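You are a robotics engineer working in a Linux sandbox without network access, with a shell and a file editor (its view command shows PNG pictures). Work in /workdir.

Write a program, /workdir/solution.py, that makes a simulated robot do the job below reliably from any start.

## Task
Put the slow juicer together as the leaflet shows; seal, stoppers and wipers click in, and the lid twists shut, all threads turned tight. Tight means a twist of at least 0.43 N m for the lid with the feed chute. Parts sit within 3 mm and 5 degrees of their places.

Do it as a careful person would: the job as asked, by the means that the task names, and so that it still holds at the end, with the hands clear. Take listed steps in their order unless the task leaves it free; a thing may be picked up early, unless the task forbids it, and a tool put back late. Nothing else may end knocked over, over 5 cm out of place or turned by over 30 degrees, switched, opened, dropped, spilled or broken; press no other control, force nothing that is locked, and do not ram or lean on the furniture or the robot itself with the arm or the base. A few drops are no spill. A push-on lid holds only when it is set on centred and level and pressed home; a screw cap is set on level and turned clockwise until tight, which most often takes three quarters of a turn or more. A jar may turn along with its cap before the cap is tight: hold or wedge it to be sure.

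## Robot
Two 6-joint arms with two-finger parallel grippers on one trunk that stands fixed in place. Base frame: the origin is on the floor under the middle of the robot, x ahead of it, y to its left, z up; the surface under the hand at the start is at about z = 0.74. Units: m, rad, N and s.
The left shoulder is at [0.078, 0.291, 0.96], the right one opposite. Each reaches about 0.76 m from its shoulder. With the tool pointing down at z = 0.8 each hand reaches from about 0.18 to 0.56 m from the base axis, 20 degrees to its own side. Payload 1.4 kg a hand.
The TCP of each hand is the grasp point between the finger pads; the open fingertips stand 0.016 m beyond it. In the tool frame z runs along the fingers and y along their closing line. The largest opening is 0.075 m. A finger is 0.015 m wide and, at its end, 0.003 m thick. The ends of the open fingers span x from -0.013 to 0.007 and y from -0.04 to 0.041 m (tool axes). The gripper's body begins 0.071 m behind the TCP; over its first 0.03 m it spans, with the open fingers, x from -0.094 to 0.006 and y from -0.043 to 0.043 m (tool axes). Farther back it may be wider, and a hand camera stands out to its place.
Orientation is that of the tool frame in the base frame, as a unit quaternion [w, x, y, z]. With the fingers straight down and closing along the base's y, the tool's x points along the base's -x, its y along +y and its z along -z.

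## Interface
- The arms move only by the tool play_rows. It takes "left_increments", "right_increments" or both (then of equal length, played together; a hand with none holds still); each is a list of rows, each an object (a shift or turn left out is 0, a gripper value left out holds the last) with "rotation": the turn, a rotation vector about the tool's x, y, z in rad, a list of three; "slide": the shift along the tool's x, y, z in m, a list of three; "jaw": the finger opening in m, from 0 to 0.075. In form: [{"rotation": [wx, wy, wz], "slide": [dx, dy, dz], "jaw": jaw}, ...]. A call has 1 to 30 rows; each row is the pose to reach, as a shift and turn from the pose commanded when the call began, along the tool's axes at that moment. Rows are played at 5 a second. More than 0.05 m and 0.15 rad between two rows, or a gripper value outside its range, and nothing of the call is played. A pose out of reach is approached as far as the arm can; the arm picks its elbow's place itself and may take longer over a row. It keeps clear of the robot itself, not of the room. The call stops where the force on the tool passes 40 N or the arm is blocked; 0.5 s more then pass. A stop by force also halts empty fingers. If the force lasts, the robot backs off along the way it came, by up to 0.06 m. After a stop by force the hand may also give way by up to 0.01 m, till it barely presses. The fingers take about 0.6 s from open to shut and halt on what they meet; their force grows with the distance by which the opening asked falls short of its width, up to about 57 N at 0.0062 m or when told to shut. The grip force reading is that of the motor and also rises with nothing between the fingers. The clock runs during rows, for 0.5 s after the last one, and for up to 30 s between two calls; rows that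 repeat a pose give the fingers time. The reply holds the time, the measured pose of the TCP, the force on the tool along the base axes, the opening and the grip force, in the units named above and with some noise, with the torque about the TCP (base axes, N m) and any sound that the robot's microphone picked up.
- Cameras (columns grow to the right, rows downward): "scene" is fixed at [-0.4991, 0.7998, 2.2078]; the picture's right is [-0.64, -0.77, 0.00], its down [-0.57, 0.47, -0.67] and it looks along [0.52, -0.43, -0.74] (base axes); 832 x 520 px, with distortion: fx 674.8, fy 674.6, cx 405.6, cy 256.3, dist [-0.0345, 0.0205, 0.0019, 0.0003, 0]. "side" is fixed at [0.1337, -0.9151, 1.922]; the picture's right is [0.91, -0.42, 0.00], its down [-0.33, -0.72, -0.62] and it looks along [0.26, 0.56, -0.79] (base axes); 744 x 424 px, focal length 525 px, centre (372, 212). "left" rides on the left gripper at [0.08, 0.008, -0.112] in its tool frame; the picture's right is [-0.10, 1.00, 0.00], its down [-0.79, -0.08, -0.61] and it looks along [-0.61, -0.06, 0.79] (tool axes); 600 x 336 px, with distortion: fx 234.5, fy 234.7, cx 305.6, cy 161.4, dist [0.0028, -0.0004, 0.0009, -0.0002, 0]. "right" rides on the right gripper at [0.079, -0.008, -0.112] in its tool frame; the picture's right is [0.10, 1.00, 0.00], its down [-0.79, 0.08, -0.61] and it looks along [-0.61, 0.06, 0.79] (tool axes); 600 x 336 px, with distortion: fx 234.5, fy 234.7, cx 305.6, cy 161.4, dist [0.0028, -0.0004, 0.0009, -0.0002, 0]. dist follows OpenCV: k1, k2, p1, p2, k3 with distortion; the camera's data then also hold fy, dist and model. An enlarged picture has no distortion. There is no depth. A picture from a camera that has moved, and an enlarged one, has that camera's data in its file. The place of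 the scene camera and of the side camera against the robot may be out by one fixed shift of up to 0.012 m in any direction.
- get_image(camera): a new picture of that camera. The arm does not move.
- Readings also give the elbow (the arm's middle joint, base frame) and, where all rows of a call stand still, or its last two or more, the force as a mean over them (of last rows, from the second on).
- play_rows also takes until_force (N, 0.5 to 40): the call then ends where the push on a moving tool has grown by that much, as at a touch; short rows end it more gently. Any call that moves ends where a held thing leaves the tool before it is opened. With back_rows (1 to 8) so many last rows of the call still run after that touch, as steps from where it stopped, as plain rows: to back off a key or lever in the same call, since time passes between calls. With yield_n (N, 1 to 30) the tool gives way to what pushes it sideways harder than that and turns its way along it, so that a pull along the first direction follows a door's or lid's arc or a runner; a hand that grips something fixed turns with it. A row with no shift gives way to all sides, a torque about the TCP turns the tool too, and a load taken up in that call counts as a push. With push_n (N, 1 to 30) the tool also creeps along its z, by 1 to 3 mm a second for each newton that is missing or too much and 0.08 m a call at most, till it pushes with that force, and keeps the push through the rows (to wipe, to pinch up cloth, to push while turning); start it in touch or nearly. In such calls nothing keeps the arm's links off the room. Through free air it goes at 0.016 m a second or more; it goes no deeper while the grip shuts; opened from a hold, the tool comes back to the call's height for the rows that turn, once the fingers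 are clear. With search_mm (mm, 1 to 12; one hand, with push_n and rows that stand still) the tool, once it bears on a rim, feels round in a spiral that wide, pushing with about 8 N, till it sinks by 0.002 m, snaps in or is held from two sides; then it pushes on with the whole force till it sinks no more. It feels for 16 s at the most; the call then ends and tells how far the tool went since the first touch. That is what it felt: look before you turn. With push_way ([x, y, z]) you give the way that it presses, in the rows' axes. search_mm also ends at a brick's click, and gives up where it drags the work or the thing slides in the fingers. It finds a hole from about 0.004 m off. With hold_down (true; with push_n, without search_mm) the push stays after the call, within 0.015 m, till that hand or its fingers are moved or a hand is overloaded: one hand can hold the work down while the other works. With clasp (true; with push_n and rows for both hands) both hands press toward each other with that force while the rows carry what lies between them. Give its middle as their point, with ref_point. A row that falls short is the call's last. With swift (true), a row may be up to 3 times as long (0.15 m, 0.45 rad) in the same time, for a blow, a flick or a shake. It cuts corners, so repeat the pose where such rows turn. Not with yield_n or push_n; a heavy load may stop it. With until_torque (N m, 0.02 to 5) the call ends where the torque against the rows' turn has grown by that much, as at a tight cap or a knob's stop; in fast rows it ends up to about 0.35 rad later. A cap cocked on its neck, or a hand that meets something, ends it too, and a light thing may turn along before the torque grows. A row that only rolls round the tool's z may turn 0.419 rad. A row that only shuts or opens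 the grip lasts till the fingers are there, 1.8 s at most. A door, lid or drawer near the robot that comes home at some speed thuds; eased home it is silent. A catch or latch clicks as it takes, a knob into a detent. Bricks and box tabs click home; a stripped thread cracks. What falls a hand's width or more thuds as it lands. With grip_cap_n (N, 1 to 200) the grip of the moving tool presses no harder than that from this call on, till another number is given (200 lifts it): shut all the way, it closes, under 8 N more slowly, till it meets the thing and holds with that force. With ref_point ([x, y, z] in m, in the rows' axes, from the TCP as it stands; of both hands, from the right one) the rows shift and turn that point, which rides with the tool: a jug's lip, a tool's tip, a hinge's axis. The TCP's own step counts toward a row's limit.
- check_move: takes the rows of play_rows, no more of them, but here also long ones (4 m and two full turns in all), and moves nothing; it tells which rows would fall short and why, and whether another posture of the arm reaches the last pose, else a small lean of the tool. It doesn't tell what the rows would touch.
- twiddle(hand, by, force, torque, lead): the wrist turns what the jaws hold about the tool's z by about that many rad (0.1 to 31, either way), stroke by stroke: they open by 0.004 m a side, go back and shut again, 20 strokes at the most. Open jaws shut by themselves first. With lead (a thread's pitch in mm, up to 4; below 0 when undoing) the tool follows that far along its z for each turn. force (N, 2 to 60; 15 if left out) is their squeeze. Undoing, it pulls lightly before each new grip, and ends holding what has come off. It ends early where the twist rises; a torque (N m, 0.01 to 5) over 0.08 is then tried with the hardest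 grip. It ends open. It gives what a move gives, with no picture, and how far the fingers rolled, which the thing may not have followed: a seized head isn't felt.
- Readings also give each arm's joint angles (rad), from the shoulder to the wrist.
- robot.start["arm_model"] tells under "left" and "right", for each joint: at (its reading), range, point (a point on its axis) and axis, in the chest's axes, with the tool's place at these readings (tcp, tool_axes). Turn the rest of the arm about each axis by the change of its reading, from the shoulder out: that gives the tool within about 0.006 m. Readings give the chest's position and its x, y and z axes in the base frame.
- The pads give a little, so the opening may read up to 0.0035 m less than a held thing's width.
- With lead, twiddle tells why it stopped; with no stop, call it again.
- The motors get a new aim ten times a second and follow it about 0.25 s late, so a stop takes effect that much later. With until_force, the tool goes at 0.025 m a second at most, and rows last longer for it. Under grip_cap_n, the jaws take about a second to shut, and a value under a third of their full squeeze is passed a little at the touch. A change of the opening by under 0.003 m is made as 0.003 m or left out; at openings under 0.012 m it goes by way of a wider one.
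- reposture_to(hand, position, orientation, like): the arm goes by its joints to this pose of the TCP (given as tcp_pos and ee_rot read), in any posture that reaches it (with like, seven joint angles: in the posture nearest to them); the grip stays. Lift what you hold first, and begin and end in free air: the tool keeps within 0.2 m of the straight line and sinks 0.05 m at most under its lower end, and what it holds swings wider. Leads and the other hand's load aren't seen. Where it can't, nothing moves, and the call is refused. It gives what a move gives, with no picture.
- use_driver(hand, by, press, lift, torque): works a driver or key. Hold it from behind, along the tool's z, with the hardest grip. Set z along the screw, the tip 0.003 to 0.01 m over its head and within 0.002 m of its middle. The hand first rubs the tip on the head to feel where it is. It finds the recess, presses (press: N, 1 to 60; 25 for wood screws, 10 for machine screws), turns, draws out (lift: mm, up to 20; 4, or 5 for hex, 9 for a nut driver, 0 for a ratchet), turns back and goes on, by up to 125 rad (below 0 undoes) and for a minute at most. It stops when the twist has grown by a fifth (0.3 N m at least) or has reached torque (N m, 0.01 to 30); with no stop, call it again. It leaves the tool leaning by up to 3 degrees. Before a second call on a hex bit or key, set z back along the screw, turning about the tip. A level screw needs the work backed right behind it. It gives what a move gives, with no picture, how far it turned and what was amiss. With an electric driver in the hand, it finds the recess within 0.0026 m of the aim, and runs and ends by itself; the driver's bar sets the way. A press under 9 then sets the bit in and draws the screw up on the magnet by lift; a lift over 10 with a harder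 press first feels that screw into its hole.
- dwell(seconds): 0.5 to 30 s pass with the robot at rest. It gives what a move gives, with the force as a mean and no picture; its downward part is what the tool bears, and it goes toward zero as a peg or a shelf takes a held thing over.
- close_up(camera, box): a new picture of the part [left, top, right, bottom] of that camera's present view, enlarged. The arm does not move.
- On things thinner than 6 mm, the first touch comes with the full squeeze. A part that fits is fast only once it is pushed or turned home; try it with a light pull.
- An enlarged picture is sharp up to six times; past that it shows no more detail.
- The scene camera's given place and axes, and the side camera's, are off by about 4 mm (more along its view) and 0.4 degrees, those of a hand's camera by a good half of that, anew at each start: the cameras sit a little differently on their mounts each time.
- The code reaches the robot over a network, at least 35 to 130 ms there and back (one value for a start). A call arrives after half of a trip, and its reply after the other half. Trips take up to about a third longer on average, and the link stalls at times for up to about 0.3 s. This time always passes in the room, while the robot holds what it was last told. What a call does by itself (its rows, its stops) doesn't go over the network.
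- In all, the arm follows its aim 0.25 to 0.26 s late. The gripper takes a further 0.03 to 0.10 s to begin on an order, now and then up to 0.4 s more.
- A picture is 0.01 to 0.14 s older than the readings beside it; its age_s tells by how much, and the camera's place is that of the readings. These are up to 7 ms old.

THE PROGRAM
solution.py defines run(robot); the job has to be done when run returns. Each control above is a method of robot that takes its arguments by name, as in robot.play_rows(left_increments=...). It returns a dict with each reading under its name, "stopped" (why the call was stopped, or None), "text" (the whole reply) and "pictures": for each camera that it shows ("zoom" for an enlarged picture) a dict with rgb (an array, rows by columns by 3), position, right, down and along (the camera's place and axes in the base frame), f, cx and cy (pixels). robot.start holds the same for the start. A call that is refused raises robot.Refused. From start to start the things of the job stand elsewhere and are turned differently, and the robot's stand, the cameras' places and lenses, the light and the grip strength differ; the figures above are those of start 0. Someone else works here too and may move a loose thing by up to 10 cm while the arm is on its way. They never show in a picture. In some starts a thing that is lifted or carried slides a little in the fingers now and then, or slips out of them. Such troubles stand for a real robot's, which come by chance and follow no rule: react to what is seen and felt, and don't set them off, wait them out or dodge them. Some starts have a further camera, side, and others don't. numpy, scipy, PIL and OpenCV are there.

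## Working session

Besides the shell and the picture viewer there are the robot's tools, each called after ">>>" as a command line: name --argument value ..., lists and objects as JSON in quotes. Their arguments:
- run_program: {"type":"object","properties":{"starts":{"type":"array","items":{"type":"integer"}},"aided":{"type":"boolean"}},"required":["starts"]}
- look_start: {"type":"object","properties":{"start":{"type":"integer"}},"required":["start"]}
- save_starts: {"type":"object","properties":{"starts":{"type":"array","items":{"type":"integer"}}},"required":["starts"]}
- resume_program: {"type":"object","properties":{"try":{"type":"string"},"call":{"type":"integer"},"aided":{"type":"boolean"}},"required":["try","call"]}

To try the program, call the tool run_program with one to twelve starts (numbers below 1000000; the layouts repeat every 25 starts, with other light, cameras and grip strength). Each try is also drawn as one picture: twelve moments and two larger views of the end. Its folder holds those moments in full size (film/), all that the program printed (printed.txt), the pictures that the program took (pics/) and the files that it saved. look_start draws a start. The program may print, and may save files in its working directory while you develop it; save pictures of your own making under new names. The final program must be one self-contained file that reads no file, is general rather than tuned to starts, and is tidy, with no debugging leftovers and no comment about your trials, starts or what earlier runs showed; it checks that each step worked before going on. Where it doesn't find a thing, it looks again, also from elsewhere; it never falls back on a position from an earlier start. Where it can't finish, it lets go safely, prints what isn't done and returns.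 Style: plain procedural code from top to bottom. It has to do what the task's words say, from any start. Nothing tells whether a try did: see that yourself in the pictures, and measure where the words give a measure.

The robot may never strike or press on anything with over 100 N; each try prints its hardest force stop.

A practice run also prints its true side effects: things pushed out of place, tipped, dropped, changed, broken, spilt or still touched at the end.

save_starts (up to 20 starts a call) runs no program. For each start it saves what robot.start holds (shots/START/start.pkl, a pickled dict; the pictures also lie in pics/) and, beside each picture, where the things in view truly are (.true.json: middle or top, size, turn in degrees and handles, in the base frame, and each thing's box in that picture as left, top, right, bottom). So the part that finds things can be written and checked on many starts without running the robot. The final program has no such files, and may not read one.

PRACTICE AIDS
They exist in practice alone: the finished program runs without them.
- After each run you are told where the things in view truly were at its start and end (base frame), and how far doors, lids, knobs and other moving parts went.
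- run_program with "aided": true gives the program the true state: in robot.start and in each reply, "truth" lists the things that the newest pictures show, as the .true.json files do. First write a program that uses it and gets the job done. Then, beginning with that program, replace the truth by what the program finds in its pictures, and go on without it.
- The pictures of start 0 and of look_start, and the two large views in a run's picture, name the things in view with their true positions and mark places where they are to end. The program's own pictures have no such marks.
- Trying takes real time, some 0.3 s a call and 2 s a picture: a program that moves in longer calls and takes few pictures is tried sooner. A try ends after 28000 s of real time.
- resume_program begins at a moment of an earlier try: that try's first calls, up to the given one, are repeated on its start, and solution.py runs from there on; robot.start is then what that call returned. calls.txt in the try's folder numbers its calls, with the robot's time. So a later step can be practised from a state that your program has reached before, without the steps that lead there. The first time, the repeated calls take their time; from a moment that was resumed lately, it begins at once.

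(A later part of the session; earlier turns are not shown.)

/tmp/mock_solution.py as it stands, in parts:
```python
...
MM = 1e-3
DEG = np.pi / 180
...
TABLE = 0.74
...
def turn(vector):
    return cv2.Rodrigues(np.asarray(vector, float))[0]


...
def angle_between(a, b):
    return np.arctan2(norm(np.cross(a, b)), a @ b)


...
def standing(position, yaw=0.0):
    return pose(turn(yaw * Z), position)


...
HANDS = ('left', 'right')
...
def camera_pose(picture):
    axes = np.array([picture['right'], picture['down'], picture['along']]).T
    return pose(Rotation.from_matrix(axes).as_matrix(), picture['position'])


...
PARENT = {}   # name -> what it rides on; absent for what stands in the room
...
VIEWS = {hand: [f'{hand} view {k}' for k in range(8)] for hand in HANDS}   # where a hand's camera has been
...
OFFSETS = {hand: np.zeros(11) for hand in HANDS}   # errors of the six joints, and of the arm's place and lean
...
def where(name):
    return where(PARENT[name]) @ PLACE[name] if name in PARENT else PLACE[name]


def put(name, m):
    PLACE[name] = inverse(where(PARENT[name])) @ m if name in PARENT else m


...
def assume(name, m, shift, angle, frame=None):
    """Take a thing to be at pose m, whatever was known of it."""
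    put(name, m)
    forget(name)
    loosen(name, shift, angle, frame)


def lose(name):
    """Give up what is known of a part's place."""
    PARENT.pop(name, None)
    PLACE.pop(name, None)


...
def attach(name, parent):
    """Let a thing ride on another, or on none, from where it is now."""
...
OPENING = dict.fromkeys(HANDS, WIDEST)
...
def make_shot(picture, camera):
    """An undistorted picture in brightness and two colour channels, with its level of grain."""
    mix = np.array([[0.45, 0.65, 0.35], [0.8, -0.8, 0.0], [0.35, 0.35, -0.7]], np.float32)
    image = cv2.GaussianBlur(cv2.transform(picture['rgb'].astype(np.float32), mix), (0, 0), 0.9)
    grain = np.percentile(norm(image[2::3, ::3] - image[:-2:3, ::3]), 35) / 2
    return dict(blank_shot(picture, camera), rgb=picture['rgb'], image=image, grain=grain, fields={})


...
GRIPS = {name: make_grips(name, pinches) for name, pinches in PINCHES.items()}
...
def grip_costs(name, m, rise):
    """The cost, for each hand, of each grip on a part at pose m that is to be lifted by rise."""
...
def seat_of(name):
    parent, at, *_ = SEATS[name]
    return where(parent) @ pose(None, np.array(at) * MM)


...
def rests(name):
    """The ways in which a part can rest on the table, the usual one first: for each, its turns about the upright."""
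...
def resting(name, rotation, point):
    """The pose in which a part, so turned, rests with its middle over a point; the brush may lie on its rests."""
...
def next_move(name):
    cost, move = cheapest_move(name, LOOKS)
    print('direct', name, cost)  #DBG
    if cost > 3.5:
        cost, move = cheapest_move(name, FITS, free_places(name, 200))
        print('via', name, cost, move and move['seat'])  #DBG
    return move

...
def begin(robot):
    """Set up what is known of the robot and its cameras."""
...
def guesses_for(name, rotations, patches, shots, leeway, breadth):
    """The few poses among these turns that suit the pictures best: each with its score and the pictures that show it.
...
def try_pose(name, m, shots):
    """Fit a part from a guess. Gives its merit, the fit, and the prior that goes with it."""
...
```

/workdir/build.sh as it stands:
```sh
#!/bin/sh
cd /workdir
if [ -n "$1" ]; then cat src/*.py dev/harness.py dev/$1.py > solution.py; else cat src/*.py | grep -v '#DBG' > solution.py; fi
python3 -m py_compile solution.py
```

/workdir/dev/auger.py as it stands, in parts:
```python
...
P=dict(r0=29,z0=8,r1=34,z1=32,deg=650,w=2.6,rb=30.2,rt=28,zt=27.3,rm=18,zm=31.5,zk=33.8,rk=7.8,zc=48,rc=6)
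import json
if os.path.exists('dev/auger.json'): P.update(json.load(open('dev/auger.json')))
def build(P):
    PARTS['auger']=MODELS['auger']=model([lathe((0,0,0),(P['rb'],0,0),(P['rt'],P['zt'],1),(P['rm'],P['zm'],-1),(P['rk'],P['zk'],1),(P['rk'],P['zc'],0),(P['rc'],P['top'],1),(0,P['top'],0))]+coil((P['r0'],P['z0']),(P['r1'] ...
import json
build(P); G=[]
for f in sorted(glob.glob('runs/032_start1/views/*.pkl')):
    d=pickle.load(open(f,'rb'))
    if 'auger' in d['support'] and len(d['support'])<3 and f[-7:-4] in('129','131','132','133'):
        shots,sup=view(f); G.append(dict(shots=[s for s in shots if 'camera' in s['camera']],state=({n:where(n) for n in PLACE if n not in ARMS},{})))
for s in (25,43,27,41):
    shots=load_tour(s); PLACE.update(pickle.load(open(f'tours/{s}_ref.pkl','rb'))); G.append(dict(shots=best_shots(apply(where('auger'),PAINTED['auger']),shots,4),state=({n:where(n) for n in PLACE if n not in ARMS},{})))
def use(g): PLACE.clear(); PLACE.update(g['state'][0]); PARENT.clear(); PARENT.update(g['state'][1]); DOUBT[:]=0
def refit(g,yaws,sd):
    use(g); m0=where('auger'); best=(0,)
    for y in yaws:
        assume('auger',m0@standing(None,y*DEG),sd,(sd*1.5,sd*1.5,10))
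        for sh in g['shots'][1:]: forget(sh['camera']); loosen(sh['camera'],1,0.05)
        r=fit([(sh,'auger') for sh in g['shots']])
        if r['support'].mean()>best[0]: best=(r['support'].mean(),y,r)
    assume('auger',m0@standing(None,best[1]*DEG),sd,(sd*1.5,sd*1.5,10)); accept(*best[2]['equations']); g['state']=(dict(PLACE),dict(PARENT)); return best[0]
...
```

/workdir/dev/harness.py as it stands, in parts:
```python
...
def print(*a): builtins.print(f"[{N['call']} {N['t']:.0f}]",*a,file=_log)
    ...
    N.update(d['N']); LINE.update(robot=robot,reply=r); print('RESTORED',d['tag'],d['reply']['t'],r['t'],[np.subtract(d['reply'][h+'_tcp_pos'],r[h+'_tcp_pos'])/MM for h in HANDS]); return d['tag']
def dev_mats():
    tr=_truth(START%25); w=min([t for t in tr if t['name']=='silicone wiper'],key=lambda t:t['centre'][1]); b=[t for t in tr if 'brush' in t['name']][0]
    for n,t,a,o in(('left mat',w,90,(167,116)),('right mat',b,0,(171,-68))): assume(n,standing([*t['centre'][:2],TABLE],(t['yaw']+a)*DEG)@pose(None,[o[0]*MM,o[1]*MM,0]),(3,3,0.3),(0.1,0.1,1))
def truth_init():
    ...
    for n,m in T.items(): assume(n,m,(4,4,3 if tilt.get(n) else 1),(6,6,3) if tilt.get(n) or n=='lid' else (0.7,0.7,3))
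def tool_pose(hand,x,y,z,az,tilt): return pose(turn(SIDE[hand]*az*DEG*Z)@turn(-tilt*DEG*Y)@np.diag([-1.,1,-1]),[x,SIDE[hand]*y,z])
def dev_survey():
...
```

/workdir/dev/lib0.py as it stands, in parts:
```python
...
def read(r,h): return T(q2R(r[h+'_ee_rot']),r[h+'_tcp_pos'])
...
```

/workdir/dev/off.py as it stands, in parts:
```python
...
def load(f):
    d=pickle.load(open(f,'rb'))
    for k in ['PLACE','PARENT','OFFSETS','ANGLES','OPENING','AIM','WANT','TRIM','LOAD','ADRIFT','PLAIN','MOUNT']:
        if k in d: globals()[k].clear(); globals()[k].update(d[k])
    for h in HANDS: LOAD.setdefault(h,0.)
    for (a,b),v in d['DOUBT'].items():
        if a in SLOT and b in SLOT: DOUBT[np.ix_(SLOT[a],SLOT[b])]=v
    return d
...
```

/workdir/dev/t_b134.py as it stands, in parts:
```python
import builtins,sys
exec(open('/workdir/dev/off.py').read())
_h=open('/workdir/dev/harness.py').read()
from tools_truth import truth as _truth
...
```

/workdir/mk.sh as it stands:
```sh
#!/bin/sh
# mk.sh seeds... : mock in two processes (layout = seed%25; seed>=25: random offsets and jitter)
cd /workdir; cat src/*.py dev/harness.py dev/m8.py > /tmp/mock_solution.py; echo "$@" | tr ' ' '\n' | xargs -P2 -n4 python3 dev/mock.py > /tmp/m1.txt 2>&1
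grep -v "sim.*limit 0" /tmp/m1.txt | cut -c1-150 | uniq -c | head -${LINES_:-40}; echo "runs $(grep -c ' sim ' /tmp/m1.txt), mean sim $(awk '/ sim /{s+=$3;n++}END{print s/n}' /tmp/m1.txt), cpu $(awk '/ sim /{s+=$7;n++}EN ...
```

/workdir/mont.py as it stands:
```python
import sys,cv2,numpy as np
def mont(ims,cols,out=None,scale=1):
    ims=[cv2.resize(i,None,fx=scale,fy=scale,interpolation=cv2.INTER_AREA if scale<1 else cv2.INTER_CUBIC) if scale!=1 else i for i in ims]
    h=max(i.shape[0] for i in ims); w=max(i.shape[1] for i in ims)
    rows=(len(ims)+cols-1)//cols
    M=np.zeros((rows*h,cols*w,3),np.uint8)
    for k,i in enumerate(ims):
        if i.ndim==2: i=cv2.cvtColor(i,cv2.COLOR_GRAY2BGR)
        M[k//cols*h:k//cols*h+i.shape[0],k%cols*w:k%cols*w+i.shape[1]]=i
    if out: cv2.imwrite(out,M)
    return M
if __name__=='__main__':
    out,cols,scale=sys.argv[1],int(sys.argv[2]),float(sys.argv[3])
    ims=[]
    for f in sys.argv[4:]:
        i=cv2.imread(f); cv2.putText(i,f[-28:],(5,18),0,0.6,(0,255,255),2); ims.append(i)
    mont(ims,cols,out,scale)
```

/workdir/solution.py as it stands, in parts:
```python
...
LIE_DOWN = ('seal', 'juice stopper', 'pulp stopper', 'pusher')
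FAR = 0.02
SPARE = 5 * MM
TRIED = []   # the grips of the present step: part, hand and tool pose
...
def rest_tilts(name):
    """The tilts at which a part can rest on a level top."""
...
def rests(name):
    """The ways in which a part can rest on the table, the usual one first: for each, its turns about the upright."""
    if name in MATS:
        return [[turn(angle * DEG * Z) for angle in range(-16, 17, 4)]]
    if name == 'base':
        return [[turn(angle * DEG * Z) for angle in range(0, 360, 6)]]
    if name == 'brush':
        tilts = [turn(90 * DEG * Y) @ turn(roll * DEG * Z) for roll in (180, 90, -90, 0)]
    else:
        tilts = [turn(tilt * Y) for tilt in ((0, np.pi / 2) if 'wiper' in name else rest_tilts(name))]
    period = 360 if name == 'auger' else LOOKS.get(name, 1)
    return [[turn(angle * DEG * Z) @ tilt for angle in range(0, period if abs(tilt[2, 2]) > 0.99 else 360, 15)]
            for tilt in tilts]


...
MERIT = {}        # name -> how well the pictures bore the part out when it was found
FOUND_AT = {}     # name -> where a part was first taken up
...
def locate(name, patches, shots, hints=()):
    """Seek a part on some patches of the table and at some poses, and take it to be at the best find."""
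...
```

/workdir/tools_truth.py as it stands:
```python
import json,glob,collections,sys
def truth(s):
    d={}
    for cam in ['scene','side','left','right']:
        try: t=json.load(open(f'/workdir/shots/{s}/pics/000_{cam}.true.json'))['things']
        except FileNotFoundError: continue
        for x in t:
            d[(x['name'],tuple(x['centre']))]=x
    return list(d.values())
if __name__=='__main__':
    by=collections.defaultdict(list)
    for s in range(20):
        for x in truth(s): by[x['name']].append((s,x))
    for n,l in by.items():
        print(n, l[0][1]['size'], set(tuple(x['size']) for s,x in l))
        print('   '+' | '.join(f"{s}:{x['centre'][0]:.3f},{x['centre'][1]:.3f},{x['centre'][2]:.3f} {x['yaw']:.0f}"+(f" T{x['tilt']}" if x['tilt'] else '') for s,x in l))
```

>>> run_program --starts '[159,160,137,141,142]'

```text
start 159: the program ran to its end; ended at 1746 s after 1973 calls; force stops 0; side effects: none; picture: runs/053_start159/film.png
truly, at the start (base frame, m): juicer motor base middle [0.539, -0.053, 0.827], turned 28.0 degrees; juice beaker middle [0.466, -0.292, 0.795], turned -86.0 degrees; foam sieve middle [0.376, -0.425, 0.762], turned -86.0 degrees; pulp cup middle [0.48, -0.402, 0.8], turned -86.0 degrees; cleaning brush middle [0.303, -0.342, 0.765], turned 4.0 degrees; juicing drum middle [0.597, 0.283, 0.786], turned -91.0 degrees; wiper frame middle [0.427, 0.442, 0.77], turned -2.0 degrees; steel strainer middle [0.394, 0.169, 0.777], turned -1.0 degrees; auger middle [0.433, -0.569, 0.771], turned 113.0 degrees; feed funnel middle [0.73, -0.477, 0.758], turned -1.0 degrees; food pusher middle [0.332, -0.51, 0.797], turned 16.0 degrees; shaft seal middle [0.286, 0.409, 0.76], turned -75.0 degrees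; juice stopper middle [0.461, 0.272, 0.761], turned 98.0 degrees; pulp stopper middle [0.478, 0.22, 0.761], turned 69.0 degrees; silicone wiper middle [0.312, 0.231, 0.775], turned -91.0 degrees; silicone wiper middle [0.311, 0.176, 0.775], turned -91.0 degrees
truly, at the end (base frame, m): juicer motor base middle [0.332, -0.084, 0.83], turned -91.0 degrees; juice beaker middle [0.33, 0.043, 0.798], turned -34.0 degrees; foam sieve middle [0.33, 0.043, 0.84], turned 1.0 degrees; pulp cup middle [0.325, -0.211, 0.808], turned 13.0 degrees; cleaning brush middle [0.275, -0.162, 0.817], turned 78.0 degrees; juicing drum middle [0.334, -0.082, 0.921], turned -92.0 degrees; wiper frame middle [0.328, -0.08, 0.92], turned -93.0 degrees; steel strainer middle [0.327, -0.08, 0.927], turned -74.0 degrees; auger middle [0.328, -0.082, 0.933], turned -165.0 degrees; feed funnel middle [0.327, -0.08, 1.03], turned 13.0 degrees; food pusher middle [0.328, -0.08, 1.014], turned 101.0 degrees; shaft seal middle [0.328, -0.081, 0.895], turned -82.0 degrees; juice stopper middle [0.332, 0.015, 0.928], turned 51.0 degrees; pulp stopper middle [0.324, -0.177, 0.932], turned 22.0 degrees; silicone wiper middle [0.325, -0.133, 0.931], turned -93.0 degrees; silicone wiper middle [0.33, -0.027, 0.929], turned -93.0 degrees
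Setback: the hands were stopped with the base.
Setback: a hand was stopped.
Setback: the funnel has slipped in the fingers.
The juicer is put together.

start 160: the program ran to its end; ended at 1477 s after 1584 calls; force stops 0; side effects: none; picture: runs/053_start160/film.png
truly, at the start (base frame, m): juicer motor base middle [0.479, 0.081, 0.827], turned 8.0 degrees; juice beaker middle [0.407, -0.255, 0.795], turned -168.0 degrees; foam sieve middle [0.323, -0.352, 0.762], turned 167.0 degrees; pulp cup middle [0.492, -0.411, 0.8], turned -32.0 degrees; cleaning brush middle [0.27, -0.275, 0.765], turned -8.0 degrees; juicing drum middle [0.556, 0.366, 0.786], turned -94.0 degrees; wiper frame middle [0.414, 0.519, 0.77], turned 1.0 degrees; steel strainer middle [0.405, 0.274, 0.777], turned 102.0 degrees; auger middle [0.24, -0.461, 0.773], turned 16.0 degrees; feed funnel middle [0.709, -0.437, 0.758], turned -29.0 degrees; food pusher middle [0.386, -0.508, 0.797], turned -53.0 degrees; shaft seal middle [0.274, 0.533, 0.76], turned 19.0 degrees; juice stopper middle [0.266, 0.387, 0.761], turned -43.0 degrees; pulp stopper middle [0.313, 0.286, 0.761], turned 124.0 degrees; silicone wiper middle [0.269, 0.329, 0.775], turned -94.0 degrees; silicone wiper middle [0.264, 0.274, 0.775], turned -94.0 degrees
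truly, at the end (base frame, m): juicer motor base middle [0.323, 0.024, 0.827], turned -90.0 degrees; juice beaker middle [0.319, 0.151, 0.797], turned -123.0 degrees; foam sieve middle [0.319, 0.15, 0.839], turned 66.0 degrees; pulp cup middle [0.318, -0.105, 0.802], turned 48.0 degrees; cleaning brush middle [0.268, -0.056, 0.813], turned 95.0 degrees; juicing drum middle [0.325, 0.024, 0.918], turned -92.0 degrees; wiper frame middle [0.319, 0.026, 0.917], turned -92.0 degrees; steel strainer middle [0.318, 0.026, 0.924], turned 65.0 degrees; auger middle [0.32, 0.024, 0.93], turned 149.0 degrees; feed funnel middle [0.319, 0.025, 1.027], turned 48.0 degrees; food pusher middle [0.319, 0.025, 1.011], turned 28.0 degrees; shaft seal middle [0.319, 0.025, 0.893], turned -100.0 degrees; juice stopper middle [0.322, 0.121, 0.927], turned -176.0 degrees; pulp stopper middle [0.317, -0.071, 0.927], turned 147.0 degrees; silicone wiper middle [0.318, -0.027, 0.927], turned 88.0 degrees; silicone wiper middle [0.321, 0.079, 0.927], turned 88.0 degrees
Setback: the funnel is not where it was.
The juicer is put together.

start 137: the program ran to its end; ended at 1455 s after 1569 calls; force stops 0; side effects: none; picture: runs/053_start137/film.png
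truly, at the start (base frame, m): juicer motor base middle [0.452, 0.025, 0.827], turned -28.0 degrees; juice beaker middle [0.461, -0.2, 0.795], turned 159.0 degrees; foam sieve middle [0.371, -0.359, 0.762], turned -92.0 degrees; pulp cup middle [0.496, -0.365, 0.8], turned 31.0 degrees; cleaning brush middle [0.308, -0.268, 0.765], turned -2.0 degrees; juicing drum middle [0.585, 0.374, 0.786], turned -90.0 degrees; wiper frame middle [0.424, 0.461, 0.77], turned -90.0 degrees; steel strainer middle [0.423, 0.301, 0.777], turned -90.0 degrees; auger middle [0.451, -0.48, 0.773], turned -170.0 degrees; feed funnel middle [0.648, -0.44, 0.766], turned -141.0 degrees; food pusher middle [0.355, -0.456, 0.797], turned 6.0 degrees; shaft seal middle [0.282, 0.525, 0.76], turned -23.0 degrees; juice stopper middle [0.532, 0.222, 0.761], turned -8.0 degrees; pulp stopper middle [0.329, 0.396, 0.761], turned -68.0 degrees; silicone wiper middle [0.3, 0.316, 0.775], turned -90.0 degrees; silicone wiper middle [0.3, 0.261, 0.775], turned -90.0 degrees
truly, at the end (base frame, m): juicer motor base middle [0.325, 0.029, 0.827], turned -88.0 degrees; juice beaker middle [0.317, 0.157, 0.797], turned 176.0 degrees; foam sieve middle [0.318, 0.157, 0.839], turned 15.0 degrees; pulp cup middle [0.324, -0.099, 0.802], turned 102.0 degrees; cleaning brush middle [0.272, -0.052, 0.813], turned 95.0 degrees; juicing drum middle [0.327, 0.03, 0.918], turned -90.0 degrees; wiper frame middle [0.321, 0.03, 0.917], turned -90.0 degrees; steel strainer middle [0.321, 0.031, 0.924], turned -141.0 degrees; auger middle [0.322, 0.029, 0.93], turned -97.0 degrees; feed funnel middle [0.321, 0.03, 1.027], turned -78.0 degrees; food pusher middle [0.321, 0.03, 1.011], turned 93.0 degrees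; shaft seal middle [0.321, 0.03, 0.893], turned -145.0 degrees; juice stopper middle [0.321, 0.126, 0.927], turned -39.0 degrees; pulp stopper middle [0.322, -0.066, 0.927], turned -166.0 degrees; silicone wiper middle [0.322, 0.083, 0.927], turned 88.0 degrees; silicone wiper middle [0.321, -0.023, 0.927], turned -87.0 degrees
Setback: the hands were stopped with the base.
The juicer is put together.

start 141: the program ran to its end; ended at 1431 s after 1534 calls; force stops 0; side effects: none; picture: runs/053_start141/film.png
truly, at the start (base frame, m): juicer motor base middle [0.542, -0.055, 0.827], turned 160.0 degrees; juice beaker middle [0.551, -0.291, 0.795], turned -90.0 degrees; foam sieve middle [0.421, -0.414, 0.762], turned -90.0 degrees; pulp cup middle [0.525, -0.399, 0.8], turned -90.0 degrees; cleaning brush middle [0.354, -0.327, 0.765], turned 0.0 degrees; juicing drum middle [0.673, 0.346, 0.786], turned 78.0 degrees; wiper frame middle [0.482, 0.428, 0.77], turned -88.0 degrees; steel strainer middle [0.468, 0.289, 0.777], turned -97.0 degrees; auger middle [0.546, -0.504, 0.773], turned -90.0 degrees; feed funnel middle [0.69, -0.483, 0.766], turned -66.0 degrees; food pusher middle [0.406, -0.533, 0.797], turned 138.0 degrees; shaft seal middle [0.342, 0.454, 0.76], turned 60.0 degrees; juice stopper middle [0.347, 0.186, 0.761], turned -151.0 degrees; pulp stopper middle [0.418, 0.172, 0.754], turned -38.0 degrees; silicone wiper middle [0.364, 0.28, 0.775], turned -88.0 degrees; silicone wiper middle [0.365, 0.225, 0.775], turned -88.0 degrees
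truly, at the end (base frame, m): juicer motor base middle [0.392, -0.048, 0.827], turned -90.0 degrees; juice beaker middle [0.388, 0.078, 0.797], turned -58.0 degrees; foam sieve middle [0.389, 0.079, 0.839], turned 0.0 degrees; pulp cup middle [0.387, -0.176, 0.802], turned -24.0 degrees; cleaning brush middle [0.337, -0.128, 0.813], turned 91.0 degrees; juicing drum middle [0.394, -0.047, 0.918], turned -92.0 degrees; wiper frame middle [0.389, -0.047, 0.917], turned -93.0 degrees; steel strainer middle [0.389, -0.046, 0.924], turned -136.0 degrees; auger middle [0.389, -0.048, 0.93], turned -33.0 degrees; feed funnel middle [0.387, -0.047, 1.027], turned -2.0 degrees; food pusher middle [0.387, -0.047, 1.011], turned -144.0 degrees; shaft seal middle [0.388, -0.047, 0.893], turned -26.0 degrees; juice stopper middle [0.391, 0.049, 0.927], turned 127.0 degrees; pulp stopper middle [0.385, -0.143, 0.927], turned 49.0 degrees; silicone wiper middle [0.386, -0.1, 0.927], turned -93.0 degrees; silicone wiper middle [0.391, 0.006, 0.927], turned -94.0 degrees
The juicer is put together.

start 142: the program ran to its end; ended at 819 s after 928 calls; force stops 0; side effects: none; picture: runs/053_start142/film.png
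truly, at the start (base frame, m): juicer motor base middle [0.504, -0.001, 0.827], turned 5.0 degrees; juice beaker middle [0.473, -0.298, 0.795], turned -118.0 degrees; foam sieve middle [0.36, -0.411, 0.762], turned -85.0 degrees; pulp cup middle [0.486, -0.435, 0.8], turned -5.0 degrees; cleaning brush middle [0.295, -0.377, 0.765], turned 5.0 degrees; juicing drum middle [0.65, 0.324, 0.786], turned 92.0 degrees; wiper frame middle [0.464, 0.461, 0.77], turned 4.0 degrees; steel strainer middle [0.452, 0.269, 0.777], turned 162.0 degrees; auger middle [0.489, -0.552, 0.773], turned -98.0 degrees; feed funnel middle [0.688, -0.508, 0.764], turned 13.0 degrees; food pusher middle [0.323, -0.556, 0.797], turned 53.0 degrees; shaft seal middle [0.315, 0.495, 0.758], turned 128.0 degrees; juice stopper middle [0.306, 0.297, 0.761], turned -123.0 degrees; pulp stopper middle [0.391, 0.141, 0.753], turned -167.0 degrees; silicone wiper middle [0.307, 0.26, 0.775], turned -90.0 degrees; silicone wiper middle [0.307, 0.205, 0.775], turned -90.0 degrees
truly, at the end (base frame, m): juicer motor base middle [0.339, -0.08, 0.827], turned -88.0 degrees; juice beaker middle [0.473, -0.298, 0.795], turned -118.0 degrees; foam sieve middle [0.36, -0.411, 0.762], turned -85.0 degrees; pulp cup middle [0.547, -0.485, 0.8], turned -6.0 degrees; cleaning brush middle [0.287, -0.162, 0.813], turned 75.0 degrees; juicing drum middle [0.65, 0.324, 0.786], turned 92.0 degrees; wiper frame middle [0.464, 0.461, 0.77], turned 4.0 degrees; steel strainer middle [0.452, 0.269, 0.777], turned 162.0 degrees; auger middle [0.489, -0.552, 0.773], turned -98.0 degrees; feed funnel middle [0.688, -0.508, 0.764], turned 13.0 degrees; food pusher middle [0.323, -0.556, 0.797], turned 53.0 degrees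; shaft seal middle [0.315, 0.495, 0.758], turned 128.0 degrees; juice stopper middle [0.306, 0.297, 0.761], turned -123.0 degrees; pulp stopper middle [0.391, 0.141, 0.753], turned -167.0 degrees; silicone wiper middle [0.307, 0.26, 0.775], turned -90.0 degrees; silicone wiper middle [0.307, 0.205, 0.775], turned -90.0 degrees
Setback: the cup is not where it was.
Setback: the hands cannot get at the cup.
Setback: the hands cannot get at the cup.
Setback: the hands cannot get at the cup.
Setback: the hands cannot get at the cup.
Setback: the hands cannot get at the cup.
Setback: the hands cannot get at the cup.
Not done: cup, beaker, sieve, drum, seal, juice stopper, pulp stopper, frame, wiper 1, wiper 2, strainer, auger, lid, funnel, pusher
```

```bash
cd /workdir; cmp solution.py old/final_053.py && echo same
```

```text
same
```

```bash
cd /workdir && cat > dev/t_c142.py <<'E'
import builtins,sys
exec(open('/workdir/dev/off.py').read())
_h=open('/workdir/dev/harness.py').read()
from tools_truth import truth as _truth
START=17; MOCK=True
exec(_h[_h.index('def dev_mats'):_h.index('def tool_pose')])
class R: start=pickle.load(open('/workdir/shots/17/start.pkl','rb'))
call=lambda *a,**k: R.start
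renew_aim=lambda h: None
begin(R); truth_init(); OPENING.update(left=0.015,right=0.015)
put('base',standing([0.336,-0.08,TABLE],-88*DEG)); put('brush',seat_of('brush')); attach('brush','base')
put('cup',resting('cup',np.eye(3),np.array([0.547,-0.485,0.8])))
rng=np.random.default_rng(1)
for k in range(6):
    if k:
        for h in HANDS: OFFSETS[h][:]=rng.normal(size=11).clip(-2.1,2.1)*np.r_[[0.5*DEG]*3,[3*DEG]*3,[3.5*MM]*3,0.7*DEG,0.7*DEG]
    c=grip_costs('cup',where('cup'),0.045); mv=next_move('cup')
    print(k,'grips',np.isfinite(c).sum(),'move',mv and (mv['hand'],mv['seat']),flush=True)
print('tilts',np.unique(GRIPS['cup']['tilt'])/DEG)
E
timeout 60 python3 dev/t_c142.py
```

```text
direct cup 1.48318193780363
0 grips 191 move ('right', np.True_)
direct cup 1.4827511029552602
1 grips 185 move ('right', np.True_)
direct cup 1.4850981372649688
2 grips 187 move ('right', np.True_)
direct cup 1.4838324127517475
3 grips 184 move ('right', np.True_)
direct cup 1.4949480863263198
4 grips 180 move ('right', np.True_)
direct cup 1.4852794404337835
5 grips 187 move ('right', np.True_)
tilts [ 5. 10. 15. 20. 25. 30. 35. 40. 45. 50. 55.]
```

View /workdir/runs/053_start142/film.png

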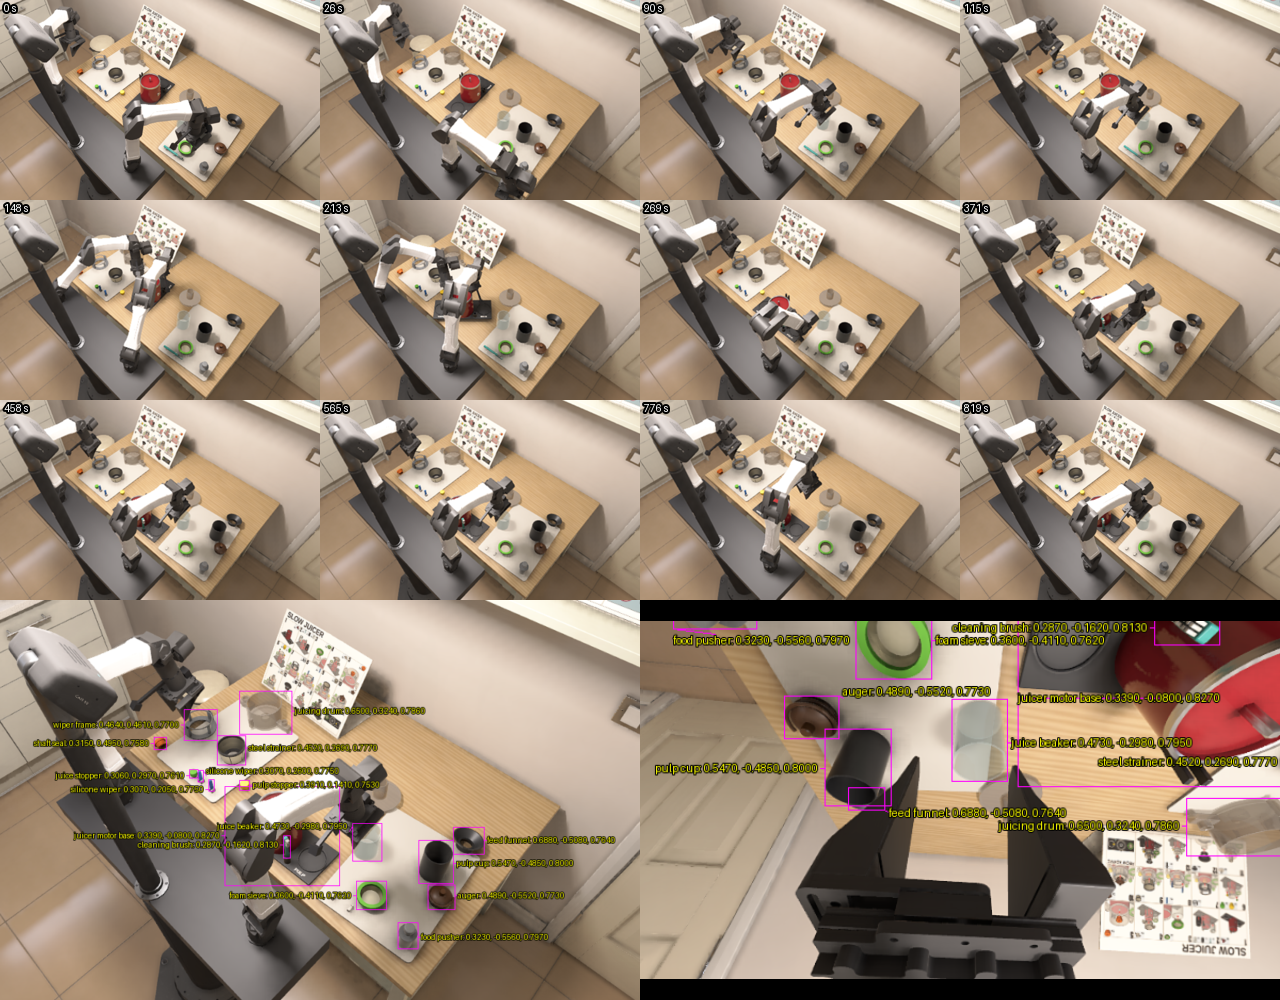

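```bash
cd /workdir && python3 - <<'E'
s=open('dev/t_c142.py').read()
s=s[:s.index("rng=np.random")]+'''
import json
say=builtins.print
def print(*a): pass
P0=np.array([0.547,-0.485,0.8]); out=[]
for f in glob.glob('/workdir/runs/053_start142/pics/*_zoom.json'):
    n=int(f.split('/')[-1].split('_')[0]); j=json.load(open(f)); d=P0-j['position']; z=d@j['along']
    if n<420 or not 0.1<z<0.5: continue
    u,v=j['cx']+j['f']*(d@j['right'])/z,j['cy']+j['f']*(d@j['down'])/z
    if min(u,v,600-u,336-v)/j['f']*z>0.03: out.append((n,f,j))
out.sort(key=first); say(len(out),'pictures; rests',[round(angle_between(Z,r[0][:,2])/DEG) for r in rests('cup')])
view=VIEWS['right'][0]; lose('cup')
for n,f,j in out[::max(len(out)//10,1)][:10]:
    sh=dict(make_shot(dict(j,rgb=cv2.imread(f[:-4]+'png')[...,::-1].copy()),'right camera'),camera=view,robot=[])
    PARENT.pop(view,None); assume(view,camera_pose(j),3,0.5); res=[]
    for R_ in (np.eye(3),turn(np.pi*Y)):
        g=guesses_for('cup',[R_],[(P0*[1,1,0]+TABLE*Z,[sh])],[sh],0.0,4)
        res.append(max(try_pose('cup',m,ch)[0] for _,m,ch in g))
    say(n,'upright %.2f  upside down %.2f'%tuple(res),flush=True)
'''
open('dev/t_c142b.py','w').write(s)
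E
timeout 70 python3 dev/t_c142b.py; cat tf.sh; ls tours | head -30 | tr '\n' ' '
```

```text
36 pictures; rests [0, 90, 180]
437 upright 0.72  upside down 0.80
462 upright 0.40  upside down 0.44
539 upright 0.67  upside down 0.75
546 upright 0.67  upside down 0.78
634 upright 0.72  upside down 0.84
647 upright 0.72  upside down 0.79
671 upright 0.40  upside down 0.69
742 upright 0.83  upside down 1.02
768 upright 0.76  upside down 0.68
862 upright 0.76  upside down 0.80
#!/bin/sh
cd /workdir; a=""; b=""; i=0; for s in "$@"; do if [ $((i%2)) = 0 ]; then a="$a $s"; else b="$b $s"; fi; i=$((i+1)); done
python3 dev/t_find.py $a > /tmp/m1.txt 2>&1 & python3 dev/t_find.py $b > /tmp/m2.txt 2>&1; wait; cat /tmp/m1.txt /tmp/m2.txt | tail -${N:-30} | cut -c1-400
101_shots.pkl 101_state.pkl 102_shots.pkl 102_state.pkl 104_shots.pkl 104_state.pkl 109_shots.pkl 109_state.pkl 110_shots.pkl 110_state.pkl 112_shots.pkl 112_state.pkl 113_shots.pkl 113_state.pkl 115_shots.pkl 115_state.pkl 116_shots.pkl 116_state.pkl 119_shots.pkl 119_state.pkl 127_shots.pkl 127_state.pkl 138_shots.pkl 138_state.pkl 20_shots.pkl 20_state.pkl 25_found.pkl 25_ref.pkl 25_shots.pkl 25_state.pkl 
```

```bash
cd /workdir && python3 - <<'E'
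from dev.ed import *
sub('40',"""        tilts = [turn(tilt * Y) for tilt in ((0, np.pi / 2) if 'wiper' in name else rest_tilts(name))]""",
"""        tilts = [turn(tilt * Y) for tilt in ((0, np.pi / 2) if name in ALIKE_ENDS else rest_tilts(name))]""")
sub('40',"""FAR = 0.02
""","""ALIKE_ENDS = ('cup', 'beaker', 'wiper 1', 'wiper 2')   # their outline doesn't tell up from down: taken to stand upright
FAR = 0.02
""")
s=open('dev/t_c142b.py').read()
s=s[:s.index("view=VIEWS")]+'''
view=VIEWS['right'][0]; lose('cup'); FOUND_AT['cup']=np.eye(4)
for n,f,j in [o for o in out if o[0] in (437,539,634,742,862)]:
    sh=dict(make_shot(dict(j,rgb=cv2.imread(f[:-4]+'png')[...,::-1].copy()),'right camera'),camera=view,robot=[])
    PARENT.pop(view,None); assume(view,camera_pose(j),3,0.5); lose('cup')
    locate('cup',[(P0*[1,1,0]+TABLE*Z,[sh])],[sh]); mv=next_move('cup')
    say(n,round(MERIT['cup'],2),'tilt',round(angle_between(Z,where('cup')[:3,2])/DEG),'move',bool(mv),flush=True)
'''
open('dev/t_c142c.py','w').write(s)
E
(timeout 80 python3 dev/t_c142c.py > /tmp/c.txt 2>&1 &) ; timeout 90 ./mk.sh 17; cat /tmp/c.txt; ./build.sh; diff old/final_053.py solution.py; grep -n "open(\|DBG\|pickle\|workdir" solution.py; python3 -c "import solution; print(callable(solution.run))"
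```

```text
runs 1, mean sim 1008, cpu 47
36 pictures; rests [0, 90]
437 0.72 tilt 1 move True
539 0.67 tilt 1 move True
634 0.74 tilt 2 move True
742 0.83 tilt 2 move True
862 0.76 tilt 2 move True
896a897
> ALIKE_ENDS = ('cup', 'beaker', 'wiper 1', 'wiper 2')   # their outline doesn't tell up from down: taken to stand upright
1124c1125
<         tilts = [turn(tilt * Y) for tilt in ((0, np.pi / 2) if 'wiper' in name else rest_tilts(name))]
---
>         tilts = [turn(tilt * Y) for tilt in ((0, np.pi / 2) if name in ALIKE_ENDS else rest_tilts(name))]
True
```

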